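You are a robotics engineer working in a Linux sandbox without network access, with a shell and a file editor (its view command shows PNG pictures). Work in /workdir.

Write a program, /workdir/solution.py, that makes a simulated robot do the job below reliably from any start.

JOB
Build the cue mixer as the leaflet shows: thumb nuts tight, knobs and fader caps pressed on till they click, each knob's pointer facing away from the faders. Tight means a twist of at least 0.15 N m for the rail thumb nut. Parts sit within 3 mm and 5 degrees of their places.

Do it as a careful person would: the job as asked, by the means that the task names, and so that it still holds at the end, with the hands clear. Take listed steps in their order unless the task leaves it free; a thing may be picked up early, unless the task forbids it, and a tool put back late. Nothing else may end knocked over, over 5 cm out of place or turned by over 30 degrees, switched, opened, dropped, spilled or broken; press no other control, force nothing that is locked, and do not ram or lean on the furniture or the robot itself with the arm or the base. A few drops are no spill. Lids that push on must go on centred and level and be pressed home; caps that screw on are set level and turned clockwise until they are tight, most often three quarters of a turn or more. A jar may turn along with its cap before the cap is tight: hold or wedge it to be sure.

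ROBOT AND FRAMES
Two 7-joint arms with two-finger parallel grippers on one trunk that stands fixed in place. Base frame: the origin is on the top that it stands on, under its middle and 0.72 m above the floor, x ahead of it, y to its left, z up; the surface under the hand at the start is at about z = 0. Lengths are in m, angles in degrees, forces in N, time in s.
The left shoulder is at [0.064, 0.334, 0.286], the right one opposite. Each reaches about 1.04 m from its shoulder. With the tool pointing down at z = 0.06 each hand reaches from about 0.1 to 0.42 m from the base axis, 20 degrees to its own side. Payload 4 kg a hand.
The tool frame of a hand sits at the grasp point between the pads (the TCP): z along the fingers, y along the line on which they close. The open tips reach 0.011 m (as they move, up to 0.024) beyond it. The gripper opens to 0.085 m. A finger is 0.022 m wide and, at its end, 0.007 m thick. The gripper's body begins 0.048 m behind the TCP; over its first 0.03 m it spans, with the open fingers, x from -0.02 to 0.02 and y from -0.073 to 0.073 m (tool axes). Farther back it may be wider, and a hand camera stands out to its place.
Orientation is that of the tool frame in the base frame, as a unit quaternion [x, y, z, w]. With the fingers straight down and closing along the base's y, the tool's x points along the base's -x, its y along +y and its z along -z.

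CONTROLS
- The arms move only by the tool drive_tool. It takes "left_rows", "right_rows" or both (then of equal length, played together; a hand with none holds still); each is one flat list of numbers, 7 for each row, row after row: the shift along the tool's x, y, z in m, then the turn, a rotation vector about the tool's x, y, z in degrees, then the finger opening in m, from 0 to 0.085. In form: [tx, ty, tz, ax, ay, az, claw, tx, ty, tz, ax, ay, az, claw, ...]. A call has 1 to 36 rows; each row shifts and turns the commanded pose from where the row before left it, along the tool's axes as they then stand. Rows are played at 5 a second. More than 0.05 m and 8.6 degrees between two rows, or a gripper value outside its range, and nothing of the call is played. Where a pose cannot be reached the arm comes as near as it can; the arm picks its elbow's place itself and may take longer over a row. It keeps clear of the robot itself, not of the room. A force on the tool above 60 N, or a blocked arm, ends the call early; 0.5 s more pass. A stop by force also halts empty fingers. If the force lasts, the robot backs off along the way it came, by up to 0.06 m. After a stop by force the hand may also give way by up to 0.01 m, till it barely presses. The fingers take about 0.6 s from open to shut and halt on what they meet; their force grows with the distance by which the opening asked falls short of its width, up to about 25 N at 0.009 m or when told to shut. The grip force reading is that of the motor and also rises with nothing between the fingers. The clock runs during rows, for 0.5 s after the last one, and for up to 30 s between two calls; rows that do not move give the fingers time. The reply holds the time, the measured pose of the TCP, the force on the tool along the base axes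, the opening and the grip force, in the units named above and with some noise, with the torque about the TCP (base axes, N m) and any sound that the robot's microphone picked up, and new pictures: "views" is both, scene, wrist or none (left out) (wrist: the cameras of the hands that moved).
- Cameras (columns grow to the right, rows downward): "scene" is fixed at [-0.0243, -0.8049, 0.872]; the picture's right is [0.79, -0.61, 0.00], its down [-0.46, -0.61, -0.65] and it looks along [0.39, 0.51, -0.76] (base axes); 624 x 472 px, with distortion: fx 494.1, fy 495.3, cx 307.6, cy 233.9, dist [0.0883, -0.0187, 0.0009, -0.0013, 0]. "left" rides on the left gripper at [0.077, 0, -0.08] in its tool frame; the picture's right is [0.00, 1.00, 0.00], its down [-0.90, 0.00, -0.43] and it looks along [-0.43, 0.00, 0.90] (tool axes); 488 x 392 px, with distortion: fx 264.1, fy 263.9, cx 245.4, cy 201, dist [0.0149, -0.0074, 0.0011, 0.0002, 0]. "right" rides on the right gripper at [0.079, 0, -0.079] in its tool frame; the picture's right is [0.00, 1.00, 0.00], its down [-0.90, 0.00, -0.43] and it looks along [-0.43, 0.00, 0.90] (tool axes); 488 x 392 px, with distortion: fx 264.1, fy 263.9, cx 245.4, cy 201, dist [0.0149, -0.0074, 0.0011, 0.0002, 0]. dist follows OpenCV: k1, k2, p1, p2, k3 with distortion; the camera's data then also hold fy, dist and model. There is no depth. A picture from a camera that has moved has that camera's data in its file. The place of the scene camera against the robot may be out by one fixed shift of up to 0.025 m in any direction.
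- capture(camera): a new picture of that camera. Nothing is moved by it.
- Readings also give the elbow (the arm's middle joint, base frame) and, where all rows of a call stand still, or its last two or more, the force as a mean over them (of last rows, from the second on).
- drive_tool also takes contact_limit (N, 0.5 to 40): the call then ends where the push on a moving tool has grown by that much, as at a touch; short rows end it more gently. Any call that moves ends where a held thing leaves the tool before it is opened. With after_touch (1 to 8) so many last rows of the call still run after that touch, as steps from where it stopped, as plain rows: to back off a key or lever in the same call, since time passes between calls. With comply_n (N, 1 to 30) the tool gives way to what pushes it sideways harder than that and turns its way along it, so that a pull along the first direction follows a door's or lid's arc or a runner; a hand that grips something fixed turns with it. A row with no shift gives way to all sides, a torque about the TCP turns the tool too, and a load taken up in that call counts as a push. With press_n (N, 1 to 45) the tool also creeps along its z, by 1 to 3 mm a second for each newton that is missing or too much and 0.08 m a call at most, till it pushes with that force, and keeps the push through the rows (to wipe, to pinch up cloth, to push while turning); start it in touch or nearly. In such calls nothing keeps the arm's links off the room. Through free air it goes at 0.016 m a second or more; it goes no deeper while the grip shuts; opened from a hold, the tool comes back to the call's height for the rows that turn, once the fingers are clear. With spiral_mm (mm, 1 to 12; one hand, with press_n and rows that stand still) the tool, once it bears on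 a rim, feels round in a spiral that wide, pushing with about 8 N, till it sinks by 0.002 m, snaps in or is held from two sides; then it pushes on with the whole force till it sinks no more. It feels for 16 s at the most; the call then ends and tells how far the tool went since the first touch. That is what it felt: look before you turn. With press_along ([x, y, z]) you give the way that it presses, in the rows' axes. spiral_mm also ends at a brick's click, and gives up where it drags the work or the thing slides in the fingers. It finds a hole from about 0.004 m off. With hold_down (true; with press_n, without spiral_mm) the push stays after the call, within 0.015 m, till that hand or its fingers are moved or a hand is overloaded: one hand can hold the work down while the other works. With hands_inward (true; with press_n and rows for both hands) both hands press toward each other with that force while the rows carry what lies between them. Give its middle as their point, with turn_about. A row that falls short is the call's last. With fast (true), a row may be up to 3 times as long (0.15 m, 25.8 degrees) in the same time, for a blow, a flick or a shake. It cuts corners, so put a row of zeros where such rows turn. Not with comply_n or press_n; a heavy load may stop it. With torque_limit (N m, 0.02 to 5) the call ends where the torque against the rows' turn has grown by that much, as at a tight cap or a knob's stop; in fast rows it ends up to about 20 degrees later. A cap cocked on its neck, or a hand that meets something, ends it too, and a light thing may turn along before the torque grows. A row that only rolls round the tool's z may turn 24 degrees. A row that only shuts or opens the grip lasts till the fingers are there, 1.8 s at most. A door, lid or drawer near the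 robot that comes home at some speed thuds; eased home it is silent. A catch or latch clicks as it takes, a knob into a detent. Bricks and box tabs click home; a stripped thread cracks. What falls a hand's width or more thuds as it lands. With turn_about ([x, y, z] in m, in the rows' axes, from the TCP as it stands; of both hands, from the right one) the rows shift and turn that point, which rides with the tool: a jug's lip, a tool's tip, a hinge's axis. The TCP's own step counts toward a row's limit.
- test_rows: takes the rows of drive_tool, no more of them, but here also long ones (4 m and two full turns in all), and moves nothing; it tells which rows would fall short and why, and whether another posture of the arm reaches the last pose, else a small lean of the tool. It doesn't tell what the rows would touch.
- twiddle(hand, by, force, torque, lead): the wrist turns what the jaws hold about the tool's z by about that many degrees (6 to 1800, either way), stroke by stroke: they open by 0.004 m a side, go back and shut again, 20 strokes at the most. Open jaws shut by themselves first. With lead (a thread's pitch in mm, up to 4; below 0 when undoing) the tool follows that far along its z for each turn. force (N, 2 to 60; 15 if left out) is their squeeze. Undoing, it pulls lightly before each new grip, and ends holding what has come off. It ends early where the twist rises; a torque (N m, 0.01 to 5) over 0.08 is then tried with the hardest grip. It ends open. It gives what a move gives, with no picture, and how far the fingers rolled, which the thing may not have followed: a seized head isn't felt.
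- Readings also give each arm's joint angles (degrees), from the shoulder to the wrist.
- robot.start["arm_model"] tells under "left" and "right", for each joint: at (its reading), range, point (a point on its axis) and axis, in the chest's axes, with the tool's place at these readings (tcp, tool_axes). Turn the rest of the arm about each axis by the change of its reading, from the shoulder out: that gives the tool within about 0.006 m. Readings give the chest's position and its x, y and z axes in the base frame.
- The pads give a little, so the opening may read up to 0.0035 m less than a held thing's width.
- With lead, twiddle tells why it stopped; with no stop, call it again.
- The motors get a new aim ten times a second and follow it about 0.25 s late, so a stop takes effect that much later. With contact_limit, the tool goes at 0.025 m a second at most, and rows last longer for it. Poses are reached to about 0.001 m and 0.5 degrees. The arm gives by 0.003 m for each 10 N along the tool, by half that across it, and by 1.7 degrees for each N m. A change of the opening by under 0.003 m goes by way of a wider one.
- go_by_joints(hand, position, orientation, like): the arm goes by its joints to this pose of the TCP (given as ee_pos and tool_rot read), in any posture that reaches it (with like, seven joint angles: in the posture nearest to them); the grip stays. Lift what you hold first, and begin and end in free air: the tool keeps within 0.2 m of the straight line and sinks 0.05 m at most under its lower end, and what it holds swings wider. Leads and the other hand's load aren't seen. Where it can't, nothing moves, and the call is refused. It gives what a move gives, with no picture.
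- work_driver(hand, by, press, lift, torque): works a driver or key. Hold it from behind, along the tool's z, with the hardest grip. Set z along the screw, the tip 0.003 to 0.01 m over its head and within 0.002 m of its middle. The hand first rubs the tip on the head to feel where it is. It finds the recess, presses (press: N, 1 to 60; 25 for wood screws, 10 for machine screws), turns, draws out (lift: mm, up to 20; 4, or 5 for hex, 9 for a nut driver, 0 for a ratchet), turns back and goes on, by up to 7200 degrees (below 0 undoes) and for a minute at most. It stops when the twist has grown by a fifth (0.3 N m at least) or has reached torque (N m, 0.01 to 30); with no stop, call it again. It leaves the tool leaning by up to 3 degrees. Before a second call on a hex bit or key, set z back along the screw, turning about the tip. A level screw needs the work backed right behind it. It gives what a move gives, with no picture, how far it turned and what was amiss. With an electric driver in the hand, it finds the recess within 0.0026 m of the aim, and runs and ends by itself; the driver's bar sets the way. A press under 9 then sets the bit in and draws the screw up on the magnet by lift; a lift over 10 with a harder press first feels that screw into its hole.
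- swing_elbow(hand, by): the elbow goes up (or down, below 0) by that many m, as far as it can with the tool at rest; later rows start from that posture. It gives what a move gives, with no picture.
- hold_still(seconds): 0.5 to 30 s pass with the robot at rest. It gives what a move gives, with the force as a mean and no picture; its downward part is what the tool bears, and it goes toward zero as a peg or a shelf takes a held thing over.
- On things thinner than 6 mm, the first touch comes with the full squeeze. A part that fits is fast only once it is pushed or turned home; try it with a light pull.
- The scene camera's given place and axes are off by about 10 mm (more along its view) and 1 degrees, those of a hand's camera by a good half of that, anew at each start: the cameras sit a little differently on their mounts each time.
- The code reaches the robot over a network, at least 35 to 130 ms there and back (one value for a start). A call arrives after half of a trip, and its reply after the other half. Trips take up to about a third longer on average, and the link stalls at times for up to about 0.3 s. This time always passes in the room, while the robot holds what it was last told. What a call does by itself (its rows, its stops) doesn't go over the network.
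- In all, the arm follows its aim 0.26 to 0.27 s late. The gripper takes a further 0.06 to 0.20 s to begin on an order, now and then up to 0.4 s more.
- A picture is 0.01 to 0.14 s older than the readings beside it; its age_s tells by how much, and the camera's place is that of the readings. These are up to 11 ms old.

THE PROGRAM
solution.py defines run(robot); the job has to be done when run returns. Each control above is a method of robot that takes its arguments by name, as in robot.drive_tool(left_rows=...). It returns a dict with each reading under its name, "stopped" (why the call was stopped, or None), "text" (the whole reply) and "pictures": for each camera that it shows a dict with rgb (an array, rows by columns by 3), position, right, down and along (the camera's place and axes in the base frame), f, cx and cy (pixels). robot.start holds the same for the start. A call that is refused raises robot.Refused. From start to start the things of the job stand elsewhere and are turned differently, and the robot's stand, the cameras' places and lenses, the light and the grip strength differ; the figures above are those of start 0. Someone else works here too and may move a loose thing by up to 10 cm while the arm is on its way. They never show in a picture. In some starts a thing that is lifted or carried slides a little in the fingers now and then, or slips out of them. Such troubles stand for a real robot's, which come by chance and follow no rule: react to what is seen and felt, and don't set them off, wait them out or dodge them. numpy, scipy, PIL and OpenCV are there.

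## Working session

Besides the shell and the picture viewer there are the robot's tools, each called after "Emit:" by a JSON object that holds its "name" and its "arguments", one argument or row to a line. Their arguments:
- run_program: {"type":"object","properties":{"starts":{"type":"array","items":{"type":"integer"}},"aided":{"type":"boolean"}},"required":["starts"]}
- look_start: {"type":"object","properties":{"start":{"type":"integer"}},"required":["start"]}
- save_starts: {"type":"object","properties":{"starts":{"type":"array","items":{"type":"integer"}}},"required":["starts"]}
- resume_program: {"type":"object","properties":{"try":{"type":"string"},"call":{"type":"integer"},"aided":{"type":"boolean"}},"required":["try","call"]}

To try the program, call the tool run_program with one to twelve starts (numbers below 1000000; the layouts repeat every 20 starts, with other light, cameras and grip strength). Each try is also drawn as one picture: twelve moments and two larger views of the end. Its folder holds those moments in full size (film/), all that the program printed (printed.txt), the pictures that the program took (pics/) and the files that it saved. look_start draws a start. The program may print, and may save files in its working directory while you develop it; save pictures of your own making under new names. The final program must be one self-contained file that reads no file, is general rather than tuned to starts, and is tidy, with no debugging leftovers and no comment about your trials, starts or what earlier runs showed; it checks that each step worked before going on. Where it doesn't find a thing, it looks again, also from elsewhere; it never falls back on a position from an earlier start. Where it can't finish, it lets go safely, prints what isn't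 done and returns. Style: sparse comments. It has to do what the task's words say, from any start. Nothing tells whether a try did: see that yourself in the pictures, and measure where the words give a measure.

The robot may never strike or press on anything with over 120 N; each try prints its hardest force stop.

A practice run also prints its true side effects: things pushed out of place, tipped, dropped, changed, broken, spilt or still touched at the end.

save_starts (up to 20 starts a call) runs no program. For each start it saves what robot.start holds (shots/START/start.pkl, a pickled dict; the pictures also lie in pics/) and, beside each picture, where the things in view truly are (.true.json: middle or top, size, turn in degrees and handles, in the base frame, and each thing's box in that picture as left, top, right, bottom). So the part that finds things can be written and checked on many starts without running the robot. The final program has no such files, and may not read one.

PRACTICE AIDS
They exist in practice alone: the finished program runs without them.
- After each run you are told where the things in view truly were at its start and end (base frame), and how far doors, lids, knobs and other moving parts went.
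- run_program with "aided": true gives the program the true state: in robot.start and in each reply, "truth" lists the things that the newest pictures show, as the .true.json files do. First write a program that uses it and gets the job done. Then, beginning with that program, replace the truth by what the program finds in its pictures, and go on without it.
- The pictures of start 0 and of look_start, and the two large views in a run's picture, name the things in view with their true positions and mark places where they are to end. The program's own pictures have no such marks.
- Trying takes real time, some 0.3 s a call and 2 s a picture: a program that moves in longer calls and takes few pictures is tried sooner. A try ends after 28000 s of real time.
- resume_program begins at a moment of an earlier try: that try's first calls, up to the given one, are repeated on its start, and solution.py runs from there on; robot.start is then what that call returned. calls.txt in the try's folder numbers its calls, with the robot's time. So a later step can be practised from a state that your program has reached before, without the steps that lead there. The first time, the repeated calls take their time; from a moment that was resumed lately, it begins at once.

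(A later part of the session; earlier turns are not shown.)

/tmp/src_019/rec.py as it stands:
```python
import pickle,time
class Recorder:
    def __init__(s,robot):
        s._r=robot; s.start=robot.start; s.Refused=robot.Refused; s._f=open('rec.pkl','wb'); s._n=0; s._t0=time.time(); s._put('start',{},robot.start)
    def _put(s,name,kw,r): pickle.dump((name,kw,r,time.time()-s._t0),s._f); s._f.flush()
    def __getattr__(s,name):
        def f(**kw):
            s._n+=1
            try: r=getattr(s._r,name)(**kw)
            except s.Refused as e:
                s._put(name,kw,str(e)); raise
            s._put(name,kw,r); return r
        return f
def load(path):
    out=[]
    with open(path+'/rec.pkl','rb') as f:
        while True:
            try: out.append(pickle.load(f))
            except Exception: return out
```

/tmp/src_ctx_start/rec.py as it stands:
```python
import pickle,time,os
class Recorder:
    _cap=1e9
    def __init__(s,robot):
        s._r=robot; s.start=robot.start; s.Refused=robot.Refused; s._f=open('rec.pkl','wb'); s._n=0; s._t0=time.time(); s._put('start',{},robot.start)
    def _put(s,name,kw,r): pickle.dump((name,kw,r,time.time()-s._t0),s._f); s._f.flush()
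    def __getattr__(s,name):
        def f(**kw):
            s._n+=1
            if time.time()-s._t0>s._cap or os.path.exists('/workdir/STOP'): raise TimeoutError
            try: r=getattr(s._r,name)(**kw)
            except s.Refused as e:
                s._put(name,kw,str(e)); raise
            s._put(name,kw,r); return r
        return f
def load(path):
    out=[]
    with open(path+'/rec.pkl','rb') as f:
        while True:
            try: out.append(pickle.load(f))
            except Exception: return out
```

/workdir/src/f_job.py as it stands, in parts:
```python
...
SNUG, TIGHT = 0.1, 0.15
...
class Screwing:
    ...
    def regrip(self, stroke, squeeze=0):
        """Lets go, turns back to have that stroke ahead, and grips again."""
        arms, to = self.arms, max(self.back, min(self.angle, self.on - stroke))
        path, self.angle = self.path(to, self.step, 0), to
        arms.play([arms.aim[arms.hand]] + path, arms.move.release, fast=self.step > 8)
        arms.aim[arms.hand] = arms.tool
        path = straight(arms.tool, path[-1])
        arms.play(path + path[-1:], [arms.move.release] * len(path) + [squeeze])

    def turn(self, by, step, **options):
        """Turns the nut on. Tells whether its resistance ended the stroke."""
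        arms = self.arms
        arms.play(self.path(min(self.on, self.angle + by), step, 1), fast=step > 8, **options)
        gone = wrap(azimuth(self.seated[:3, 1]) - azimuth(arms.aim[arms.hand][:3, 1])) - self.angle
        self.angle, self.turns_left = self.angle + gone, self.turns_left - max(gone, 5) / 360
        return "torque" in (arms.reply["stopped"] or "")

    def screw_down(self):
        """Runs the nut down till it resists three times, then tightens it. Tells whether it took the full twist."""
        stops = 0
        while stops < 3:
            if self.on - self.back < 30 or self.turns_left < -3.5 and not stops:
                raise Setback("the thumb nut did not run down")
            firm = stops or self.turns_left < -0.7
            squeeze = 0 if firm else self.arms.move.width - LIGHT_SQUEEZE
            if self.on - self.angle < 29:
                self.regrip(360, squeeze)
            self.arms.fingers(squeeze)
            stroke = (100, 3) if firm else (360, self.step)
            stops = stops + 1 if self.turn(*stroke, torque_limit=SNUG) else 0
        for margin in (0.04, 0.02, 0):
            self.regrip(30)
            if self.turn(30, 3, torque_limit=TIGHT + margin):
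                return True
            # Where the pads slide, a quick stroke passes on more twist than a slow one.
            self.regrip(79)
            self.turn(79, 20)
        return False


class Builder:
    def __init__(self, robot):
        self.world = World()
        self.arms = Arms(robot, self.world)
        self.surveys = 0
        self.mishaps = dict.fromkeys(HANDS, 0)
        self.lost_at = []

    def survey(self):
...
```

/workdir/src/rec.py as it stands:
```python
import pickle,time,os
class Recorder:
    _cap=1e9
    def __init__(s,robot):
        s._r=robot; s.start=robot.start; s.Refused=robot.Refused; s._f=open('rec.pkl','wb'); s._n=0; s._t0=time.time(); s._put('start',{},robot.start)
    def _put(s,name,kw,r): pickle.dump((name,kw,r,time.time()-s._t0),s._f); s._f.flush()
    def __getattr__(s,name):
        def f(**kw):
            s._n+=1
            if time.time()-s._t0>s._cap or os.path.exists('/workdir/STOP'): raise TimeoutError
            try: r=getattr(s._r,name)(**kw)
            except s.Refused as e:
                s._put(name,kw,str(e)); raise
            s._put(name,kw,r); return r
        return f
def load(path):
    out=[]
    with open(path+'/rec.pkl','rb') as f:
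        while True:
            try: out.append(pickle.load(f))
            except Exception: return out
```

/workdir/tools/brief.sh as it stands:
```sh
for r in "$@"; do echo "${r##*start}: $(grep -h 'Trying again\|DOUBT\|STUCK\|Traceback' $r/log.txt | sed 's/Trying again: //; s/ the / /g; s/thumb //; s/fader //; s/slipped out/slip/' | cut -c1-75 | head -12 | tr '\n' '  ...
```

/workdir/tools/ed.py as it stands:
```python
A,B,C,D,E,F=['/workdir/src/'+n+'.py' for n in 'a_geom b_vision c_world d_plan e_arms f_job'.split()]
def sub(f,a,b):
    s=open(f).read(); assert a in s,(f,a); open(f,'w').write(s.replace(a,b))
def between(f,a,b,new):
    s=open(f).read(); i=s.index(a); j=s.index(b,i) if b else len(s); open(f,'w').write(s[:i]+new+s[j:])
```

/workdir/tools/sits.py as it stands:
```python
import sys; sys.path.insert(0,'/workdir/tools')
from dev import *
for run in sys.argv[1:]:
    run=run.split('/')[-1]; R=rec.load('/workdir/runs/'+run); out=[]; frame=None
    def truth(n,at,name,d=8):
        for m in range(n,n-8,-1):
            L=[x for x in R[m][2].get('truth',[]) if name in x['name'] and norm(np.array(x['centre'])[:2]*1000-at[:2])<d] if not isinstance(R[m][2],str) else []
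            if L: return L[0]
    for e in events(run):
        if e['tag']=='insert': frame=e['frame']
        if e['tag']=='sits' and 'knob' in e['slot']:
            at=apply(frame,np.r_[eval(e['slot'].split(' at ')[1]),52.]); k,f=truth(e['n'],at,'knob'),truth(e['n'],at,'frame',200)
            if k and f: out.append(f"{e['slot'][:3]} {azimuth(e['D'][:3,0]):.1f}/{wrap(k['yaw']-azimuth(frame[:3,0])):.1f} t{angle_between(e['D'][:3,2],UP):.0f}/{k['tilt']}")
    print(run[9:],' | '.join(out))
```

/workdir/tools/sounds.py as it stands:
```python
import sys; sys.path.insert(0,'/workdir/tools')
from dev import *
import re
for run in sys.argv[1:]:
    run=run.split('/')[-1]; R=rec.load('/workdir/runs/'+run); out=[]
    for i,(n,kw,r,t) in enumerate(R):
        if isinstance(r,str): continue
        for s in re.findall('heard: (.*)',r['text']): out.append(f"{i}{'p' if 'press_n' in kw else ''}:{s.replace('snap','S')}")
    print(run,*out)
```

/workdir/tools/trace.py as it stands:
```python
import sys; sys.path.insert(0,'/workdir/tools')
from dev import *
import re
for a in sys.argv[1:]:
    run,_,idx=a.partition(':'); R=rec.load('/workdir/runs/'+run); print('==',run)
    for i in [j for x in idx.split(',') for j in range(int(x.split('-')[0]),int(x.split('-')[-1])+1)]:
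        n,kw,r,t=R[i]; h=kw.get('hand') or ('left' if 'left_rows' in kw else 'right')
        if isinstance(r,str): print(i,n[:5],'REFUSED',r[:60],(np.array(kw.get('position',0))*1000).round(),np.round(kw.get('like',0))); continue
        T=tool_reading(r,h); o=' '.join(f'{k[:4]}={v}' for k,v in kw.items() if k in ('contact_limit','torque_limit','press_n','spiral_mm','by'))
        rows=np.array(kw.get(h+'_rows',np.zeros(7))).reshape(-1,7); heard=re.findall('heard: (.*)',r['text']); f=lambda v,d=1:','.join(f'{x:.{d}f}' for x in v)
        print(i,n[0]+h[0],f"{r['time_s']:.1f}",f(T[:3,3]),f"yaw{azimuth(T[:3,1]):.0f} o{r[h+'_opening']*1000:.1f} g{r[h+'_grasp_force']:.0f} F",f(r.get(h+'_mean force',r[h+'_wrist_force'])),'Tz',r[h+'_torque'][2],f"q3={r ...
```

```bash
cd /workdir; cp /tmp/solution_034.py solution.py; cat runs/037_start66/out.txt | cut -c1-150
```

```text
slow 3 8 -7.0 None [-0.6, -0.6, 0.0]
slow wide 3 8 -7.0 None [0.6, 0.6, 0.5]
slow x3 3 4 -8.0 None [-1.6, 2.9, 0.0]
q 20 4 -11.0 None [-0.5, 0.7, 0.2]
q wide 20 4 -10.0 None [-1.7, -0.5, 2.7]
q x3 20 1 -10.0 None [-0.6, -0.1, 2.1]
q x3 20 4 -11.0 None [0.4, 0.8, 0.2]
q 24 7 -10.0 None [0.1, -0.9, 2.9]
row 1 steps farther than a row can; nothing moved
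pull 20 4 -11.0 None [-1.5, 0.9, -0.4]
pull 3 8 -11.0 None [-2.0, 2.3, -2.6]
side 20 4 -11.0 [-8.5, 3.3, 4.1] [0.3, 5.9, -0.9]
side 20 4 -11.0 [8.3, -2.8, -0.3] [0.6, -4.8, 0.6]
side 3 8 -11.0 [-6.0, 6.0, 2.1] [-2.7, 5.3, 0.3]
side8 20 4 -11.0 [-14.1, 4.3, 2.3] [-0.2, 11.1, 0.7]
```

```bash
cd /workdir; grep -n "tight" runs/034_start75/log.txt; python3 tools/trace.py 034_start75:224-245 | cut -c1-150; python3 tools/nuts.py runs/034_start{67,70,71,72,74,77,88,93} | awk '{print $1,$3,$4,$5,$6,$7,$8,$(NF-5),$(NF-4),$(NF-3),$(NF-2),$(NF-1),$NF}'
```

```text
37:[249] tight False
74:[465] tight True
80:[533] tight False
86:[598] tight True
== 034_start75
224 dr 571.9 184.8,16.9,78.2 yaw100 o22.0 g12 F -1.4,0.0,0.3 Tz 0.02 q3=-66   
225 dr 575.5 183.9,17.0,77.7 yaw-152 o21.7 g11 F 1.1,-0.7,1.2 Tz -0.05 q3=65 torq=0.1  
226 dr 579.6 184.7,17.2,76.7 yaw100 o30.0 g0 F 0.0,0.4,0.0 Tz 0.05 q3=-69   
227 dr 581.3 183.5,16.8,79.2 yaw101 o21.6 g12 F -1.6,0.2,0.5 Tz 0.01 q3=-69   
228 dr 583.3 184.5,15.7,79.2 yaw1 o21.6 g12 F 0.3,0.1,-0.7 Tz -0.01 q3=-4 torq=0.1 row 6: the torque grew by the amount asked 
229 dr 584.6 184.5,15.6,79.2 yaw1 o21.6 g20 F 0.4,2.2,-0.0 Tz -0.04 q3=-4   
230 dr 585.5 184.6,15.3,79.2 yaw0 o21.6 g20 F 0.7,-1.2,1.0 Tz -0.05 q3=-4 torq=0.1 row 2: the torque grew by the amount asked 
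231 dr 586.5 184.6,16.1,79.2 yaw-2 o21.6 g20 F -0.2,-0.3,0.6 Tz -0.09 q3=-3 torq=0.1 row 2: the torque grew by the amount asked 
232 dr 587.6 184.6,16.5,79.2 yaw-1 o29.7 g0 F -0.4,-0.7,1.4 Tz 0.02 q3=-3   
233 dr 588.8 184.5,16.4,79.0 yaw-2 o22.1 g21 F -0.6,-3.5,1.5 Tz -0.01 q3=-3   
234 dr 592.4 184.5,16.8,78.9 yaw-32 o22.1 g21 F -1.0,-0.1,-0.9 Tz 0.02 q3=5 torq=0.19  
235 dr 593.5 184.5,16.7,78.9 yaw-32 o29.8 g0 F -0.5,0.2,-0.3 Tz 0.01 q3=5   
236 dr 594.9 184.5,16.7,78.9 yaw-32 o22.0 g21 F -0.7,0.4,-0.3 Tz -0.04 q3=5   
237 dr 596.3 184.3,16.5,81.0 yaw-111 o21.7 g21 F -0.3,-2.4,3.5 Tz 0.11 q3=62   
238 dr 597.9 184.3,16.5,81.0 yaw-111 o29.9 g0 F -0.2,-0.2,-0.2 Tz 0.01 q3=62   
239 dr 599.1 184.2,16.7,76.7 yaw-110 o21.5 g21 F -2.0,-3.2,0.4 Tz -0.02 q3=61   
240 dr 603.0 183.9,16.8,77.2 yaw-140 o21.5 g21 F -0.5,0.2,0.6 Tz 0.08 q3=65 torq=0.16999999999999998  
241 dr 605.0 183.4,17.4,78.1 yaw-72 o30.1 g0 F -0.1,-0.2,0.7 Tz -0.02 q3=13   
242 dr 606.2 184.8,16.6,79.1 yaw-72 o21.6 g21 F -1.3,2.1,1.7 Tz 0.0 q3=13   
243 dr 607.7 184.9,15.0,79.3 yaw-152 o21.7 g21 F -0.9,-4.4,3.5 Tz 0.09 q3=65   
244 dr 609.5 184.7,16.7,79.1 yaw-122 o29.8 g0 F -0.1,0.3,0.6 Tz 0.03 q3=43   
245 dr 611.1 184.6,16.4,78.8 yaw-121 o22.1 g21 F 0.5,-0.3,0.4 Tz -0.01 q3=44   
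67 l lean1 g[18, 29] F5 95s 252 67! F1! F1! F8! n=13
67 l lean15 g[18, 29] F8 204s F1! F7! F30 F79(0.13) F0! n=23
67 l lean0 g[17, 29] F4 94s 252 78! F1! F1! F27! n=13
67 r lean1 g[19, 28] F6 101s 246 F73! F1! F2! F2! n=13
70 r lean0 g[12, 24] F4 92s 252 70! F1! F1! F25! n=13
70 r lean1 g[12, 25] F4 89s 252 84! F1! F1! F8! n=13
70 r lean0 g[12, 25] F4 92s 252 71! F1! F1! F23! n=13
70 r lean22 g[12, 25] F6 214s 132 F44! F0! F0! F2! n=23
71 l lean0 g[20, 40] F5 89s 252 54! F1! F1! F6! n=13
71 l lean8 g[18, 40] F6 181s 144 121! F5! F2! F14! n=19
71 r lean0 g[20, 40] F4 97s 252 F49! F2! F1! F7! n=13
71 r lean1 g[20, 40] F6 102s 174 167! F1! F0! F6! n=16
72 l lean1 g[20, 38] F6 92s 252 69! F1! F1! F1! n=13
72 r lean15 g[19, 38] F6 223s 78 70! F5! F1! F4! n=31
72 l lean1 g[18, 39] F8 93s 252 90! F1! F0! F2! n=13
72 r lean0 g[19, 39] F7 98s 252 69! F0! F1! F4! n=13
74 l lean30 g[21, 36] F9 233s 90 1! F0! F1! F2! n=29
74 r lean0 g[21, 36] F7 99s 252 164! F1! F1! F4! n=13
74 r lean0 g[24, 36] F5 96s 252 F49! F1! F2! F17! n=13
74 r lean1 g[20, 36] F6 96s 252 77! F1! F1! F5! n=13
77 l lean0 g[16, 34] F5 101s 198 92! F1! F1! F4! n=15
77 l lean22 g[17, 33] F7 161s 252 140! F0! F1! F7! n=13
77 l lean0 g[16, 34] F5 101s 252 71! F1! F1! F3! n=13
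77 l lean0 g[17, 34] F6 93s 252 77! F0! F1! F4! n=13
88 r lean30 g[17, 31] F5 274s 66 F1! F1! F15! F20! n=42
88 r lean8 g[18, 31] F4 179s 132 65! F2! F0! F1! n=20
88 l lean0 g[17, 30] F5 94s 252 F58! F1! F2! F7! n=13
88 r lean0 g[18, 31] F6 104s 253 50! F1! F0! F7! n=13
93 l lean0 g[14, 25] F4 108s 168 127! F1! F0! F6! n=17
93 r lean0 g[14, 25] F4 103s 181 66! F1! F0! F2! n=16
93 r lean0 g[15, 24] F5 96s 252 F61! F2! F1! F13! n=13
93 r lean0 g[14, 25] F5 93s 252 64! F1! F1! F7! n=13
```

```bash
cd /workdir; cat > /tmp/e6.py <<'EOF'
exec(open('tools/ed.py').read())
sub(F,"max(self.back, min(self.angle, self.on - stroke))","max(self.back, min(-stroke / 2, self.on - stroke))")
between(F,"        for margin in (0.04, 0.02, 0):","class Builder:",'''        return self.tighten()

    def tighten(self):
        """Twists till the pads slide, then tries the nut. Quick strokes pass on more twist, which a weak grip needs."""
        slow, quick = (39, 3), (79, 20)
        weak = self.arms.reply[self.arms.hand + "_grasp_force"] < 30
        for twists in [quick] * 2 if weak else [slow], [quick], [quick], [quick]:
            for by, step in twists:
                self.regrip(by)
                self.turn(by, step)
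            self.regrip(29)
            if self.turn(29, 3, torque_limit=TIGHT):
                return True
        return False


''')
sub(F,'''"""Runs the nut down till it resists three times, then tightens it. Tells whether it took the full twist."""''','''"""Runs the nut down till it resists three times, then tightens it. Tells whether it is tight."""''')
EOF
python3 /tmp/e6.py; bash tools/brief.sh runs/034_start{62,67,70,71,72,74,75,77,88,93}; python3 tools/sits.py runs/034* | cut -c1-220;  python3 tools/sounds.py runs/034* | cut -c1-200
```

```text
62: [96] strip slip [744] fingers did not get down to part [882] Traceback (most recent call last): 
67: [204] nut slip 
70: 
71: [118] fingers did not get down to part [148] strip slip [343] STUCK [466] nut slip [513] nut slip [534] nut slip 
72: [113] strip slip 
74: 
75: [266] no clear way for arm [288] no clear way for arm [310] no clear way for arm [332] no clear way for arm 
77: [384] nut slip 
88: [158] grip missed part [297] no clear way for arm [750] DOUBT 3 blue knob at (-22, 57) 0.78 [0.25 0.42 0.41] 4.3 [923] Traceback (most recent call last): 
93: [468] grip missed part [697] cap slip [751] cap slip 
62 red 2.3/3.1 t0/0 | blu 2.1/3.1 t0/0 | red 0.3/-0.7 t0/0 | blu -0.1/0.3 t0/0 | bla -0.2/0.3 t0/0
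65 
67 red 0.2/-0.6 t0/0 | blu 0.7/0.4 t0/0 | red -0.9/0.4 t0/0 | blu -0.1/-0.6 t0/0 | bla -1.4/-1.6 t0/0
69 
70 red -1.2/-0.8 t0/0 | blu -0.6/0.2 t0/0 | red 0.3/0.2 t0/0 | blu -0.2/1.2 t0/0 | bla 0.6/0.2 t0/0
71 red -0.5/-0.5 t0/0 | blu 0.4/-0.5 t0/0 | bla 0.3/-0.5 t0/0 | red -1.5/-1.5 t0/0 | blu -0.8/-1.5 t0/0 | bla 0.5/0.5 t0/0
72 red 0.5/1.0 t0/0 | blu -0.6/-1.0 t0/0 | bla -1.1/-0.0 t0/0 | red -0.5/-1.0 t0/0 | blu 0.0/-0.0 t0/0 | bla -0.3/1.0 t0/0
74 red 0.7/0.7 t0/0 | blu -0.0/-0.3 t0/0 | bla -0.2/1.7 t0/0 | red -0.0/0.8 t0/0 | blu -1.5/-0.2 t0/0
75 red 1.7/1.2 t0/0 | blu 2.5/2.2 t0/0 | bla 1.5/1.2 t0/0 | red -0.1/0.2 t0/0 | blu -0.6/0.2 t0/0
77 red -0.1/-0.1 t0/0 | blu 0.3/-0.1 t0/0 | bla -0.0/0.9 t0/0 | red 0.1/-0.2 t0/0 | blu 1.3/0.8 t0/0
88 red -0.6/0.4 t0/0 | blu 4.3/3.4 t0/0 | blu 3.3/3.4 t0/0 | red -0.6/-0.7 t0/0 | blu 1.0/1.3 t0/0 | bla -1.3/-0.7 t0/0
93 red 0.3/-0.1 t0/0 | blu -1.9/-1.1 t0/0 | bla -1.8/-1.1 t0/0 | red 0.0/-0.1 t0/0 | blu 0.7/1.9 t0/0 | bla -0.7/-0.1 t0/0
034_start62 640:S 664p:S 685:S 712:S 733:S 820:S 850p:S 871p:S
034_start65
034_start67 521:S 549:S 579:S 606:S 626:S 650:S 678p:S 713p:S 736p:S 757p:S
034_start69 102:thud
034_start70 461:S 488:S 524:S 550:S 570:S 611:S 637p:S 658p:S 681p:S 704p:S
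034_start71 651p:S 679:S 702:S 733:S 754:S 783p:S 811p:S 848p:S 870p:S 905p:S
034_start72 528:S 558:S 592p:S 620:S 641:S 661:S 687p:S 714p:S 735p:S 755p:S
034_start74 516p:S 543p:S 574p:S 612:S 645p:S 666:S 698p:S 719p:S 739p:S 759p:S
034_start75 630:S 664:S 689:S 726p:S 747:S 774p:S 804p:S 828p:S 859p:S 882p:S
034_start77 472:S 506:S 544:S 570:S 591p:S 614:S 654p:S 690p:S 721p:S 752p:S
034_start88 694p:S 719:S 739:S 777p:S 801:S 829:S 858p:S 879p:S 900p:S 922p:S
034_start93 564:S 589:S 609:S 637:S 657:S 677:S 818p:S 855p:S 875p:S 896p:S
```

```bash
cd /workdir; sed -n 38,74p runs/034_start75/log.txt | grep -v "  ! " | cut -c1-120; python3 tools/trace.py 034_start75:262-266 | cut -c1-150; grep -B6 -A8 "no clear way" runs/034_start88/log.txt | grep -v "  ! "| cut -c1-120; grep -B5 -A5 STUCK runs/034_start71/log.txt | cut -c1-120
```

```text
[251] DONE brass thumb nut at (-104, 82) 622.2 real 1307
[258] inspect brass True thumb nut [ 188. -417.    8.] 0
[258] pick left lean 8 open 12 to [ 142. -142.   57.]
[266] Trying again: no clear way for the arm
[266] free_hand
[267] set_down
[281] inspect brass True thumb nut [ 188. -417.    8.] 0
[281] pick left lean 15 open 12 to [ 142. -142.   57.]
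[288] Trying again: no clear way for the arm
[288] free_hand
[289] set_down
[303] inspect brass True thumb nut [ 187. -418.    8.] 0
[303] pick left lean 15 open 12 to [ 142. -142.   57.]
[310] Trying again: no clear way for the arm
[310] free_hand
[311] set_down
[325] inspect brass True thumb nut [ 187. -419.    8.] 0
[325] pick left lean 15 open 12 to [ 142. -142.   57.]
[332] Trying again: no clear way for the arm
[332] free_hand
[333] set_down
[347] inspect brass True thumb nut [ 187. -419.    8.] 0
[347] pick right lean 22 open 12 to [ 142. -142.   57.]
[355] hold False [-0.  0.  0.] 0.0 0
[363] mixer [263.54 -89.76] -14.93
[366] hold False [-0. -0.  0.] 0.0 0
[368] push True calls 2 h 6.6
[368] screw_down
[465] tight True
== 034_start75
262 gl 655.2 612.4,-82.8,209.6 yaw-143 o19.5 g0 F -0.4,0.7,0.2 Tz 0.03 q3=-0   
263 gl 657.8 188.0,-414.5,107.1 yaw169 o19.5 g0 F 0.2,0.7,0.1 Tz -0.03 q3=-4   
264 dl 661.6 188.7,-414.0,28.4 yaw169 o33.9 g0 F 0.1,0.0,-0.6 Tz -0.02 q3=-1 cont=5  
265 dl 662.6 188.5,-414.1,29.5 yaw169 o22.1 g12 F 0.1,-0.3,-0.2 Tz -0.01 q3=-1   
266 dl 664.5 187.3,-414.1,108.4 yaw169 o22.1 g12 F -0.5,0.0,0.6 Tz 0.05 q3=-1   
[269] pick right lean 0 open 12 to [297. 234.  45.]
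[278] push True calls 2 h -0.4
[280] DONE steel rail at (0, -82) 771.3 real 1377
[287] mixer [298.13 315.96] -0.35
[293] inspect brass True thumb nut [152. 178.   8.] 0
[293] pick right lean 15 open 12 to [195. 399.  58.]
[297] Trying again: no clear way for the arm
[297] free_hand
[298] set_down
[310] inspect brass True thumb nut [152. 178.   8.] 0
[310] pick right lean 30 open 12 to [195. 399.  58.]
[322] push True calls 2 h 6.6
[322] screw_down
[443] tight True
[445] DONE brass thumb nut at (-104, 82) 1147.5 real 2253
[317] pick left lean 8 open 12 to [266. 423.  58.]
[326] hold False [-0. -0. -0.] 0.0 0
[335] mixer [304.04 296.83] -111.49
[338] hold False [-0.  0. -0.] 0.0 0
[342] push False calls 4 h 8.5
[343] STUCK
[343] screw_down
[397] tight True
[399] DONE brass thumb nut at (-104, -82) 1059.3 real 2203
[405] inspect brass True thumb nut [202.  53.   8.] 0
[405] pick right lean 0 open 12 to [342. 170.  57.]
```

```bash
cd /workdir && cat tools/build.sh tools/devbuild.sh && wc -l src/*.py && ls runs | tail -20
```

```text
cd /workdir; cat src/[a-f]_*.py > solution.py; wc solution.py
cd /workdir; (cat src/[a-f]_*.py src/rec.py; grep -v "^from rec import\|^for f in sorted(glob" src/harness.py; echo "def run(robot): full(robot,${1:-65})") > solution.py; python3 -c "import ast;ast.parse(open('solution.py').read())"; wc solution.py
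   148 src/a_geom.py
   373 src/b_vision.py
   588 src/c_world.py
   338 src/d_plan.py
   169 src/e_arms.py
   494 src/f_job.py
    74 src/harness.py
    21 src/rec.py
  2205 total
029_start66
030_start66
031_start66
032_start66
033_start66
034_start62
034_start65
034_start67
034_start69
034_start70
034_start71
034_start72
034_start74
034_start75
034_start77
034_start88
034_start93
035_start65
036_start66
037_start66
```

```bash
cd /workdir && cat src/f_job.py
```

```text
# ---------------------------------------------------------------- the job

THREAD_PITCH, THREAD_TURNS = 1.0, 6
SNUG, TIGHT = 0.1, 0.15
LIGHT_SQUEEZE = 5.0
RESTING_PUSH = 1.5


class NotFound(Setback):
    """A part is nowhere to be seen."""


class Screwing:
    """Strokes about the axis of the thumb nut between the fingers."""

    def __init__(self, arms, nut, height):
        self.arms, self.axis = arms, nut.middle
        self.seated = shifted(arms.tool, -height * UP)
        self.back, self.on = stroke_range(arms.hand, self.seated, self.axis, arms.world.obstacles(nut), arms.move.release)
        self.step = 20 if angle_between(arms.tool[:3, 2], -UP) < 3 else 7.5
        self.angle, self.turns_left = 0.0, np.clip(height / THREAD_PITCH, 0, THREAD_TURNS)

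    def path(self, to, step, feed):
        angles = np.linspace(self.angle, to, int(abs(to - self.angle) // step) + 2)[1:]
        turns_left = np.maximum(self.turns_left - feed * (angles - self.angle) / 360, 0)
        return list(shifted(turned(self.seated, self.axis, angles), THREAD_PITCH * turns_left[:, None] * UP))

    def regrip(self, stroke, squeeze=0):
        """Lets go, turns back to have that stroke ahead, and grips again."""
        arms, to = self.arms, max(self.back, min(-stroke / 2, self.on - stroke))
        path, self.angle = self.path(to, self.step, 0), to
        arms.play([arms.aim[arms.hand]] + path, arms.move.release, fast=self.step > 8)
        arms.aim[arms.hand] = arms.tool
        path = straight(arms.tool, path[-1])
        arms.play(path + path[-1:], [arms.move.release] * len(path) + [squeeze])

    def turn(self, by, step, **options):
        """Turns the nut on. Tells whether its resistance ended the stroke."""
        arms = self.arms
        arms.play(self.path(min(self.on, self.angle + by), step, 1), fast=step > 8, **options)
        gone = wrap(azimuth(self.seated[:3, 1]) - azimuth(arms.aim[arms.hand][:3, 1])) - self.angle
        self.angle, self.turns_left = self.angle + gone, self.turns_left - max(gone, 5) / 360
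        return "torque" in (arms.reply["stopped"] or "")

    def screw_down(self):
        """Runs the nut down till it resists three times, then tightens it. Tells whether it is tight."""
        stops = 0
        while stops < 3:
            if self.on - self.back < 30 or self.turns_left < -3.5 and not stops:
                raise Setback("the thumb nut did not run down")
            firm = stops or self.turns_left < -0.7
            squeeze = 0 if firm else self.arms.move.width - LIGHT_SQUEEZE
            if self.on - self.angle < 29:
                self.regrip(360, squeeze)
            self.arms.fingers(squeeze)
            stroke = (100, 3) if firm else (360, self.step)
            stops = stops + 1 if self.turn(*stroke, torque_limit=SNUG) else 0
        return self.tighten()

    def tighten(self):
        """Twists till the pads slide, then tries the nut. Quick strokes pass on more twist, which a weak grip needs."""
        slow, quick = (39, 3), (79, 20)
        weak = self.arms.reply[self.arms.hand + "_grasp_force"] < 30
        for twists in [quick] * 2 if weak else [slow], [quick], [quick], [quick]:
            for by, step in twists:
                self.regrip(by)
                self.turn(by, step)
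            self.regrip(29)
            if self.turn(29, 3, torque_limit=TIGHT):
                return True
        return False


class Builder:
    def __init__(self, robot):
        self.world = World()
        self.arms = Arms(robot, self.world)
        self.surveys = 0
        self.mishaps = dict.fromkeys(HANDS, 0)
        self.lost_at = []

    def survey(self):
        """Pictures of the whole table from high up, from other places each time."""
        arms, views = self.arms, []
        stations = [(-72, 360), (-48, 470), (-24, 340), (0, 540), (24, 340), (48, 500), (72, 360), (96, 420)]
        if self.surveys:
            stations = [(outward + (9, -9, 0)[self.surveys % 3], 860 - radius) for outward, radius in stations]
        self.surveys += 1
        for hand in sorted(HANDS, key=lambda h: SIDE[h] * arms.aim[h][1, 3]):
            arms.use(hand)
            arms.fingers(4)
            for outward, radius in stations[::-1] if hand in arms.parked else stations:
                try:
                    arms.travel(downward(beside(hand, outward, radius), (outward - 90) * SIDE[hand], 25))
                    views.append(arms.picture())
                except Setback:
                    continue
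            if SIDE[hand] * azimuth(arms.aim[hand][:3, 3] - SHOULDER[hand]) > 85:
                arms.parked.add(hand)
        return views

    def get_ready(self):
        """Finds the frame, calibrates both hand cameras on it and maps the table."""
        arms, world = self.arms, self.world
        for arms.hand in HANDS:
            arms.mounts[arms.hand] = Mount()
            arms.drive(shifted(arms.tool, max(1.0, 370 - arms.tool[2, 3]) * UP), claw=4)
        for _ in range(3):
            overview = self.survey()
            world.frame = find_frame(BARE_FRAME, overview)
            if world.frame is not None:
                break
        else:
            raise Setback("the frame was not found")
        for hand, mount in arms.mounts.items():
            mount.table_colour = table_colour([view for view in overview if view.hand == hand])
        world.frame = calibrate(overview, world.frame)
        world.map_table(overview)
        close = []
        for hand in sorted(HANDS, key=lambda h: h != arms.hand):
            arms.use(hand)
            close += arms.look_at(apply(world.frame, grid([-125, 0, 125], [-98, 0, 98], [39])), 5, 265, 24)
        world.frame = calibrate(overview + close, world.frame)
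        if refit_frame(close, world.frame, (1.5,), 0.1)[0] < 0.7 - 0.07 * sum(self.mishaps.values()):
            raise Setback("the cameras do not agree on the frame")
        world.map_table(overview)
        world.racks = [apply(thing.T, block((-70, -22, 0), (70, 22, 0))) for thing in world.things if thing.kind is RAIL]

    def move_frame(self, goal):
        """Takes most of the empty frame's weight by its middle wall and slides it to the goal."""
        arms, world = self.arms, self.world
        if any(self.mishaps.values()):
            self.look_at_mixer()
        for _ in range(4 - sum(self.mishaps.values())):
            frame = Thing(FRAME, "wood", world.frame)
            move = norm((goal - frame.T)[:3, 3]) > 6 and plan_fitting(FRAME, world.obstacles(frame), frame.T, goal,
                                                                      self.hand_costs())
            if not move:
                return
            self.grip(frame, move)
            arms.held = None
            arms.drive(above(frame.T @ move.grip, 8), 2)
            for _ in range(3):
                short = (goal @ move.grip - arms.tool)[:3, 3] * [1, 1, 0]
                if norm(short) > 2 and not arms.reply["stopped"]:
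                    arms.drive(shifted(arms.aim[arms.hand], short), 3, contact_limit=20)
            arms.drive(above(arms.tool, (goal @ move.grip - arms.tool)[2, 3]), 2)
            arms.held = frame
            self.let_go()
            world.frame = pose(frame.middle * [1, 1, 0], azimuth(frame.T[:3, 0]))
            self.look_at_mixer()

    def hand_costs(self):
        return {hand: 0.5 * (hand != self.arms.hand) + 0.8 * self.mishaps[hand] for hand in HANDS}

    def hand_for(self, at, goal=None):
        def cost(hand):
            total = self.hand_costs()[hand] + min(upright_cost(hand, at + 20 * UP, 70), 3)
            total += max(0, norm((at - SHOULDER[hand])[:2]) - 640) / 60
            return total + (0 if goal is None else min(upright_cost(hand, goal + 20 * UP, 30), 1))

        return self.arms.hand if self.arms.held else min(HANDS, key=cost)

    def inspect(self, thing, goal):
        self.arms.use(self.hand_for(thing.middle, goal))
        if thing.kind in (STRIP, RAIL):
            views = self.arms.look_at(apply(thing.T, 1.05 * thing.kind.shape.hull), 3, 235, 32)
        else:
            views = self.arms.look_at(ring(thing.middle, 22, 6), 3, 205, 32)
        return self.world.identify(thing, views)

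    def look_at_mixer(self, count=3):
        """Pictures of the mixer, by which its pose is brought up to date."""
        arms, world = self.arms, self.world
        for distance in (265, 265, 380, 265):
            arms.use(self.hand_for(world.frame[:3, 3] + 60 * UP))
            views = arms.look_at(apply(world.frame, grid([-125, 0, 125], [-98, 0, 98], [39])), count, distance, 22)
            if not views:
                continue
            quality, frame = refit_frame(views, world.frame, (2, 2, 1.5), 20)
            for guess in (world.frame, find_frame(FRAME_TRIM, views)):
                if guess is not None:
                    fit = refit_frame(views, frame_near(views, guess, 3), (5, 3, 2, 1.5, 1.5), 20)
                    if fit[0] > quality + 0.04:
                        quality, frame = fit
            if quality > 0.45:
                moved, world.frame = norm(frame[:3, 3] - world.frame[:3, 3]), frame
                if moved < 25:
                    return views
        raise Setback("the mixer does not show in the pictures")

    def search_near(self, at):
        """Looks for parts on the table round a spot."""
        self.arms.use(self.hand_for(at * [1, 1, 0]))
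        views = self.arms.look_at(ring(at * [1, 1, 0], 150, 10), 4, 340, 24)
        if views:
            self.world.find_parts(views)

    def confirmed(self, slot, but=(), any_colour=False):
        """A listed part for the slot that a close look bears out, or None."""
        world, goal = self.world, apply(self.world.frame, slot.T[:3, 3])
        for _ in range(20 if any_colour else 10):
            things = [t for t in world.things if t.colour == slot.colour and t.kind in (slot.kind, None) and t not in but]
            things.sort(key=lambda t: t.trouble - t.certainty - t.T[2, 2] / 2 + norm(t.middle - goal) / 2000)
            things += sorted((t for t in world.things if any_colour and t.kind is None), key=lambda t: t.certainty)
            if not things:
                break
            thing = things[0]
            if self.inspect(thing, goal):
                if (thing.kind, thing.colour) == (slot.kind, slot.colour):
                    return thing
            elif thing.certainty > 0.55:
                self.search_near(thing.middle)
        return None

    def searches(self, slot):
        """What ever wider searches for a part bring up. One that has just been lost comes first."""
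        world, known = self.world, list(self.world.things)
        spots, self.lost_at = self.lost_at, []
        for at in spots:
            if any(world.on_mixer(X) for X in ring(at, 80, 8)):
                world.find_on_mixer(slot, self.look_at_mixer(4), 0.58)
                yield self.confirmed(slot, known)
            self.search_near(at)
            yield self.confirmed(slot, known)
        yield self.confirmed(slot)
        for least in (0.48, 0.36):
            world.find_parts(self.survey(), anew=True)
            yield self.confirmed(slot)
            world.find_on_mixer(slot, self.look_at_mixer(4), least)
            yield self.confirmed(slot, any_colour=slot.kind.small)
        spots = grid([150, 370, 590], np.arange(-840, 841, 240), [0])
        for at in sorted(spots[world.outlying(spots) < 120], key=lambda X: norm(X - world.frame[:3, 3])):
            self.search_near(at)
            yield self.confirmed(slot)

    def next_part(self, slot):
        for thing in self.searches(slot):
            if thing:
                return thing
        raise NotFound(f"no {slot.colour} {slot.kind.name} was found")

    def grip(self, thing, move):
        arms, T = self.arms, thing.T @ move.grip
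        arms.use(move.hand)
        self.world.shunned.append(T)
        arms.hover(T, rise_to_carry(thing.kind, thing.T))
        if not arms.drive(T, 5, claw=move.opening, contact_limit=5) and norm(arms.tool[:3, 3] - T[:3, 3]) > 1.5:
            raise Setback("the fingers did not get down to the part")
        arms.fingers(move.width - LIGHT_SQUEEZE if thing.kind.small and move.square else 0)
        if not (move.width - 3 if move.square else 12) < arms.opening < move.width + 2:
            raise Setback("the grip missed the part")
        self.world.shunned.pop()
        arms.held, arms.move = thing, move

    def comes_off(self):
        """Lifts the held part, at first with a light pull if it is on the mixer. Tells whether it came along."""
        arms = self.arms
        T = arms.aim[arms.hand]
        part = T @ inv(arms.move.grip)
        if self.world.on_mixer(part[:3, 3]) and not arms.drive(above(T, 20), 1.5, contact_limit=8):
            return False
        arms.drive(above(T, rise_to_carry(arms.held.kind, part)), 12)
        return True

    def let_go(self):
        arms, move, thing = self.arms, self.arms.move, self.arms.held
        T = arms.aim[arms.hand]
        arms.held, thing.T = None, arms.tool @ inv(move.grip)
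        arms.fingers(move.release)
        arms.drive(above(T, rise_to_carry(thing.kind, thing.T)), 12)

    def pick(self, thing, move):
        self.grip(thing, move)
        if not self.comes_off():
            self.let_go()
            thing.trouble += 1
            raise Setback(f"the {thing.kind.name} is stuck")

    def set_down(self):
        arms, move = self.arms, self.arms.move
        T = move.target @ move.grip
        self.world.shunned.append(T)
        arms.hover(T, rise_to_carry(arms.held.kind, move.target))
        if arms.drive(above(T, 6), 5, contact_limit=4) and arms.drive(above(T, -6), 1.2, contact_limit=3):
            raise Setback("there is nothing to set the part on")
        if arms.tool[2, 3] > T[2, 3] + 12:
            raise Setback("something is in the way")
        self.world.shunned.pop()
        self.let_go()

    def make_room(self, thing, goal):
        """Moves away the small part that is nearest to this one or to its place."""
        def gap(other):
            return min(norm(thing.points() - other.middle, axis=1).min(), norm(goal[:3, 3] - other.middle))

        for other in sorted(self.world.things, key=gap):
            if other is not thing and other.colour in SMALL_KINDS and gap(other) < 60:
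                if not self.inspect(other, None):
                    return
                move = Regrasp(self.world, other, None, self.hand_costs()).plan()
                if move:
                    self.pick(other, move)
                    self.set_down()
                    return
        self.world.find_parts(self.survey(), anew=True)
        raise Setback(f"there is no room to grip the {thing.kind.name}")

    def take_part(self, slot):
        """Grips a part for the slot and brings it there, first standing it up or within reach if need be."""
        arms, world, kind = self.arms, self.world, slot.kind
        for regrasps in range(6):
            thing = self.next_part(slot)
            goal, obstacles, costs = world.frame @ slot.T, world.obstacles(thing), self.hand_costs()
            upright = angle_between(thing.T[:3, 2], UP) < (10 if kind.small else 16)
            off = thing.middle - goal[:3, 3]
            started = norm(off[:2]) < 2.5 and off[2] < kind.entry - 1
            move = upright and plan_fitting(kind, obstacles, thing.T, goal, costs)
            if move and started and kind is not KNOB and turn_between(thing.T, move.target) < 16:
                self.grip(thing, move)
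                return
            at_best = plan_fitting(kind, obstacles, goal, goal, costs)
            awkward = at_best and (not move or not regrasps and move.cost > at_best.cost + 7.5)
            regrasp = awkward and Regrasp(world, thing, goal, costs).plan()
            if regrasp:
                self.pick(thing, regrasp)
                self.set_down()
            elif move:
                self.pick(thing, move)
                slot.latched = False
                world.shunned.append(move.target @ move.grip)
                arms.hover(move.target @ move.grip, rise_to_carry(kind, move.target))
                return
            else:
                self.make_room(thing, goal)
        raise Setback(f"the {kind.name} could not be stood up")

    def height(self):
        """How far the held part is over its seat."""
        move = self.arms.move
        return (self.arms.tool @ inv(move.grip) - move.target)[2, 3]

    def lower_to(self, height, step):
        move = self.arms.move
        return self.arms.drive(above(move.target @ move.grip, min(height, self.height())), step, contact_limit=3.5)

    def check_hold(self):
        """Allows for a slide of the part in the fingers. Tells whether the mixer still stands where it did."""
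        arms, move, thing = self.arms, self.arms.move, self.arms.held
        view = arms.picture()
        expected = view.tool @ inv(move.grip)
        seen = pose_in_hand(thing, view, expected)
        if seen is None:
            raise Setback(f"the {thing.kind.name} is askew in the fingers")
        if norm(seen[:3, 3] - expected[:3, 3]) < (1.2 if thing.kind is STRIP else 2.5):
            turn = azimuth(expected[:3, :3].T @ seen[:3, 0]) * (thing.kind is KNOB)
            seen = expected @ pose(yaw=turn * np.interp(abs(turn), [3, 7], [0.4, 1]))
        move.grip = inv(seen) @ view.tool
        view.blank(view.clear, apply(seen, thing.kind.shape.solid), 4)
        quality, frame = refit_frame([view], self.world.frame, (2, 2, 1.5), 1)
        return quality > 0.48 and norm((frame @ inv(self.world.frame) @ move.target - move.target)[:3, 3]) < 1.6

    def push_home(self, slot):
        """Brings the held part down on its seat, or a nut to the start of its thread. Tells whether it got there."""
        arms, kind = self.arms, slot.kind
        entered = {STRIP: 1.2, RAIL: 3.0, NUT: 7.0, KNOB: 7.0, CAP: 4.9}[kind]
        self.lower_to(kind.entry + 3, 2)
        self.lower_to(-2 if kind.small else -5, 1.2 if kind.small else 2)
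        if not slot.latched and self.height() > entered:
            arms.press(8, 4, spiral_mm=4)
            arms.press(RESTING_PUSH, 4)
        if kind not in (KNOB, CAP):
            return self.height() < entered + 1
        for force in (18, 28):
            if slot.loose and self.height() < entered:
                arms.press(force, 6)
        arms.press(RESTING_PUSH, 4)
        return slot.latched

    def insert(self, slot):
        arms, world, move, thing, kind = self.arms, self.world, self.arms.move, self.arms.held, slot.kind
        arms.fingers(0)
        for attempt in range(3):
            if self.lower_to(kind.entry + 4, 5) and kind is KNOB:
                self.lower_to(6, 1.5)
            if (slot.latched or self.check_hold() or attempt) and self.push_home(slot):
                break
            if not self.comes_off():
                slot.latched = kind in (KNOB, CAP)
                break
            before = world.frame
            self.look_at_mixer()
            move.target = world.frame @ inv(before) @ move.target
            arms.hover(move.target @ move.grip, rise_to_carry(kind, move.target))
        else:
            raise Setback(f"the {kind.name} did not go on")
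        if kind is NUT:
            arms.held, thing.T = None, arms.tool @ inv(move.grip)
            slot.weak = not Screwing(arms, thing, self.height()).screw_down()
            arms.held = thing
        self.let_go()
        if slot.loose:
            raise Setback(f"the {kind.name} came loose")
        world.things.remove(thing)

    def free_hand(self, setback):
        """After a setback: puts back what is held, or notes where it was lost, and raises the hand."""
        arms, thing, move = self.arms, self.arms.held, self.arms.move
        if isinstance(setback, Slipped):
            arms.held = None
            self.world.things.remove(thing)
            way = arms.came_from - arms.tool[:3, 3]
            self.lost_at = [arms.tool[:3, 3] + min(back, norm(way)) * unit(way) for back in (60, 300) if back < norm(way) + 150]
        else:
            self.mishaps[arms.hand] += 1
        if arms.held and move.target is not thing.T and self.comes_off():
            move.target = thing.T
            self.set_down()
        elif arms.held:
            arms.drive(shifted(arms.aim[arms.hand], -arms.tool[2, 3] * UP), 4, contact_limit=4)
            self.let_go()
        else:
            arms.fingers(max(arms.claw[arms.hand], min(arms.opening + 6, 40)))
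            arms.drive(shifted(arms.aim[arms.hand], np.clip(150 - arms.tool[2, 3], 15, 90) * UP), 12)

    def fit(self, slot):
        self.take_part(slot)
        self.insert(slot)
        slot.done = True

    def persist(self, step, *arguments):
        """Tries a step again, in other ways, after each setback."""
        self.mishaps, self.world.shunned, setback = dict.fromkeys(HANDS, 0), [], None
        for _ in range(16):
            try:
                if setback:
                    self.free_hand(setback)
                return step(*arguments)
            except NotFound:
                raise
            except Setback as error:
                setback = error
                print(f"Trying again: {setback}")
        raise setback

    def check(self, slots):
        """Marks those of the fitted parts that do not sit right, even at a second, closer look."""
        world, views = self.world, self.look_at_mixer()
        for slot in slots:
            slot.doubtful = slot.loose
            if not sits_right(slot, views, world.frame, 3):
                outline = apply(world.frame @ slot.T, slot.kind.shape.hull)
                self.arms.use(self.hand_for(outline.mean(0)))
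                closer = self.arms.look_at(outline, 3, 200 if slot.kind.small else 240, 26)
                slot.doubtful |= not sits_right(slot, closer or views, world.frame, 3.5)

    def build(self):
        world = self.world
        self.persist(self.get_ready)
        self.persist(self.move_frame, working_place(world))
        for _, stage in itertools.groupby(world.slots, lambda slot: (slot.kind, slot.kind is KNOB and slot.T[1, 3])):
            stage = list(stage)
            for checks_left in (2, 1, 0):
                for slot in stage:
                    if not slot.done:
                        self.persist(self.fit, slot)
                stage = [slot for slot in world.slots if slot in stage or slot.done and slot.loose]
                self.persist(self.check, stage)
                for slot in stage:
                    if slot.doubtful and checks_left:
                        slot.done = False
                        world.things.append(Thing(slot.kind, slot.colour, world.frame @ slot.T))
                if all(slot.done for slot in stage):
                    break

    def give_up(self, setback):
        print(f"Stopped: {setback}")
        for _ in range(3):
            try:
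                return self.free_hand(setback)
            except Setback as error:
                setback = error


def run(robot):
    builder = Builder(robot)
    try:
        builder.build()
    except Setback as setback:
        builder.give_up(setback)
    left = [str(slot) for slot in builder.world.slots if slot.doubtful or slot.weak or not slot.done]
    print("Not done: " + "; ".join(left) if left else "The mixer is built.")
```

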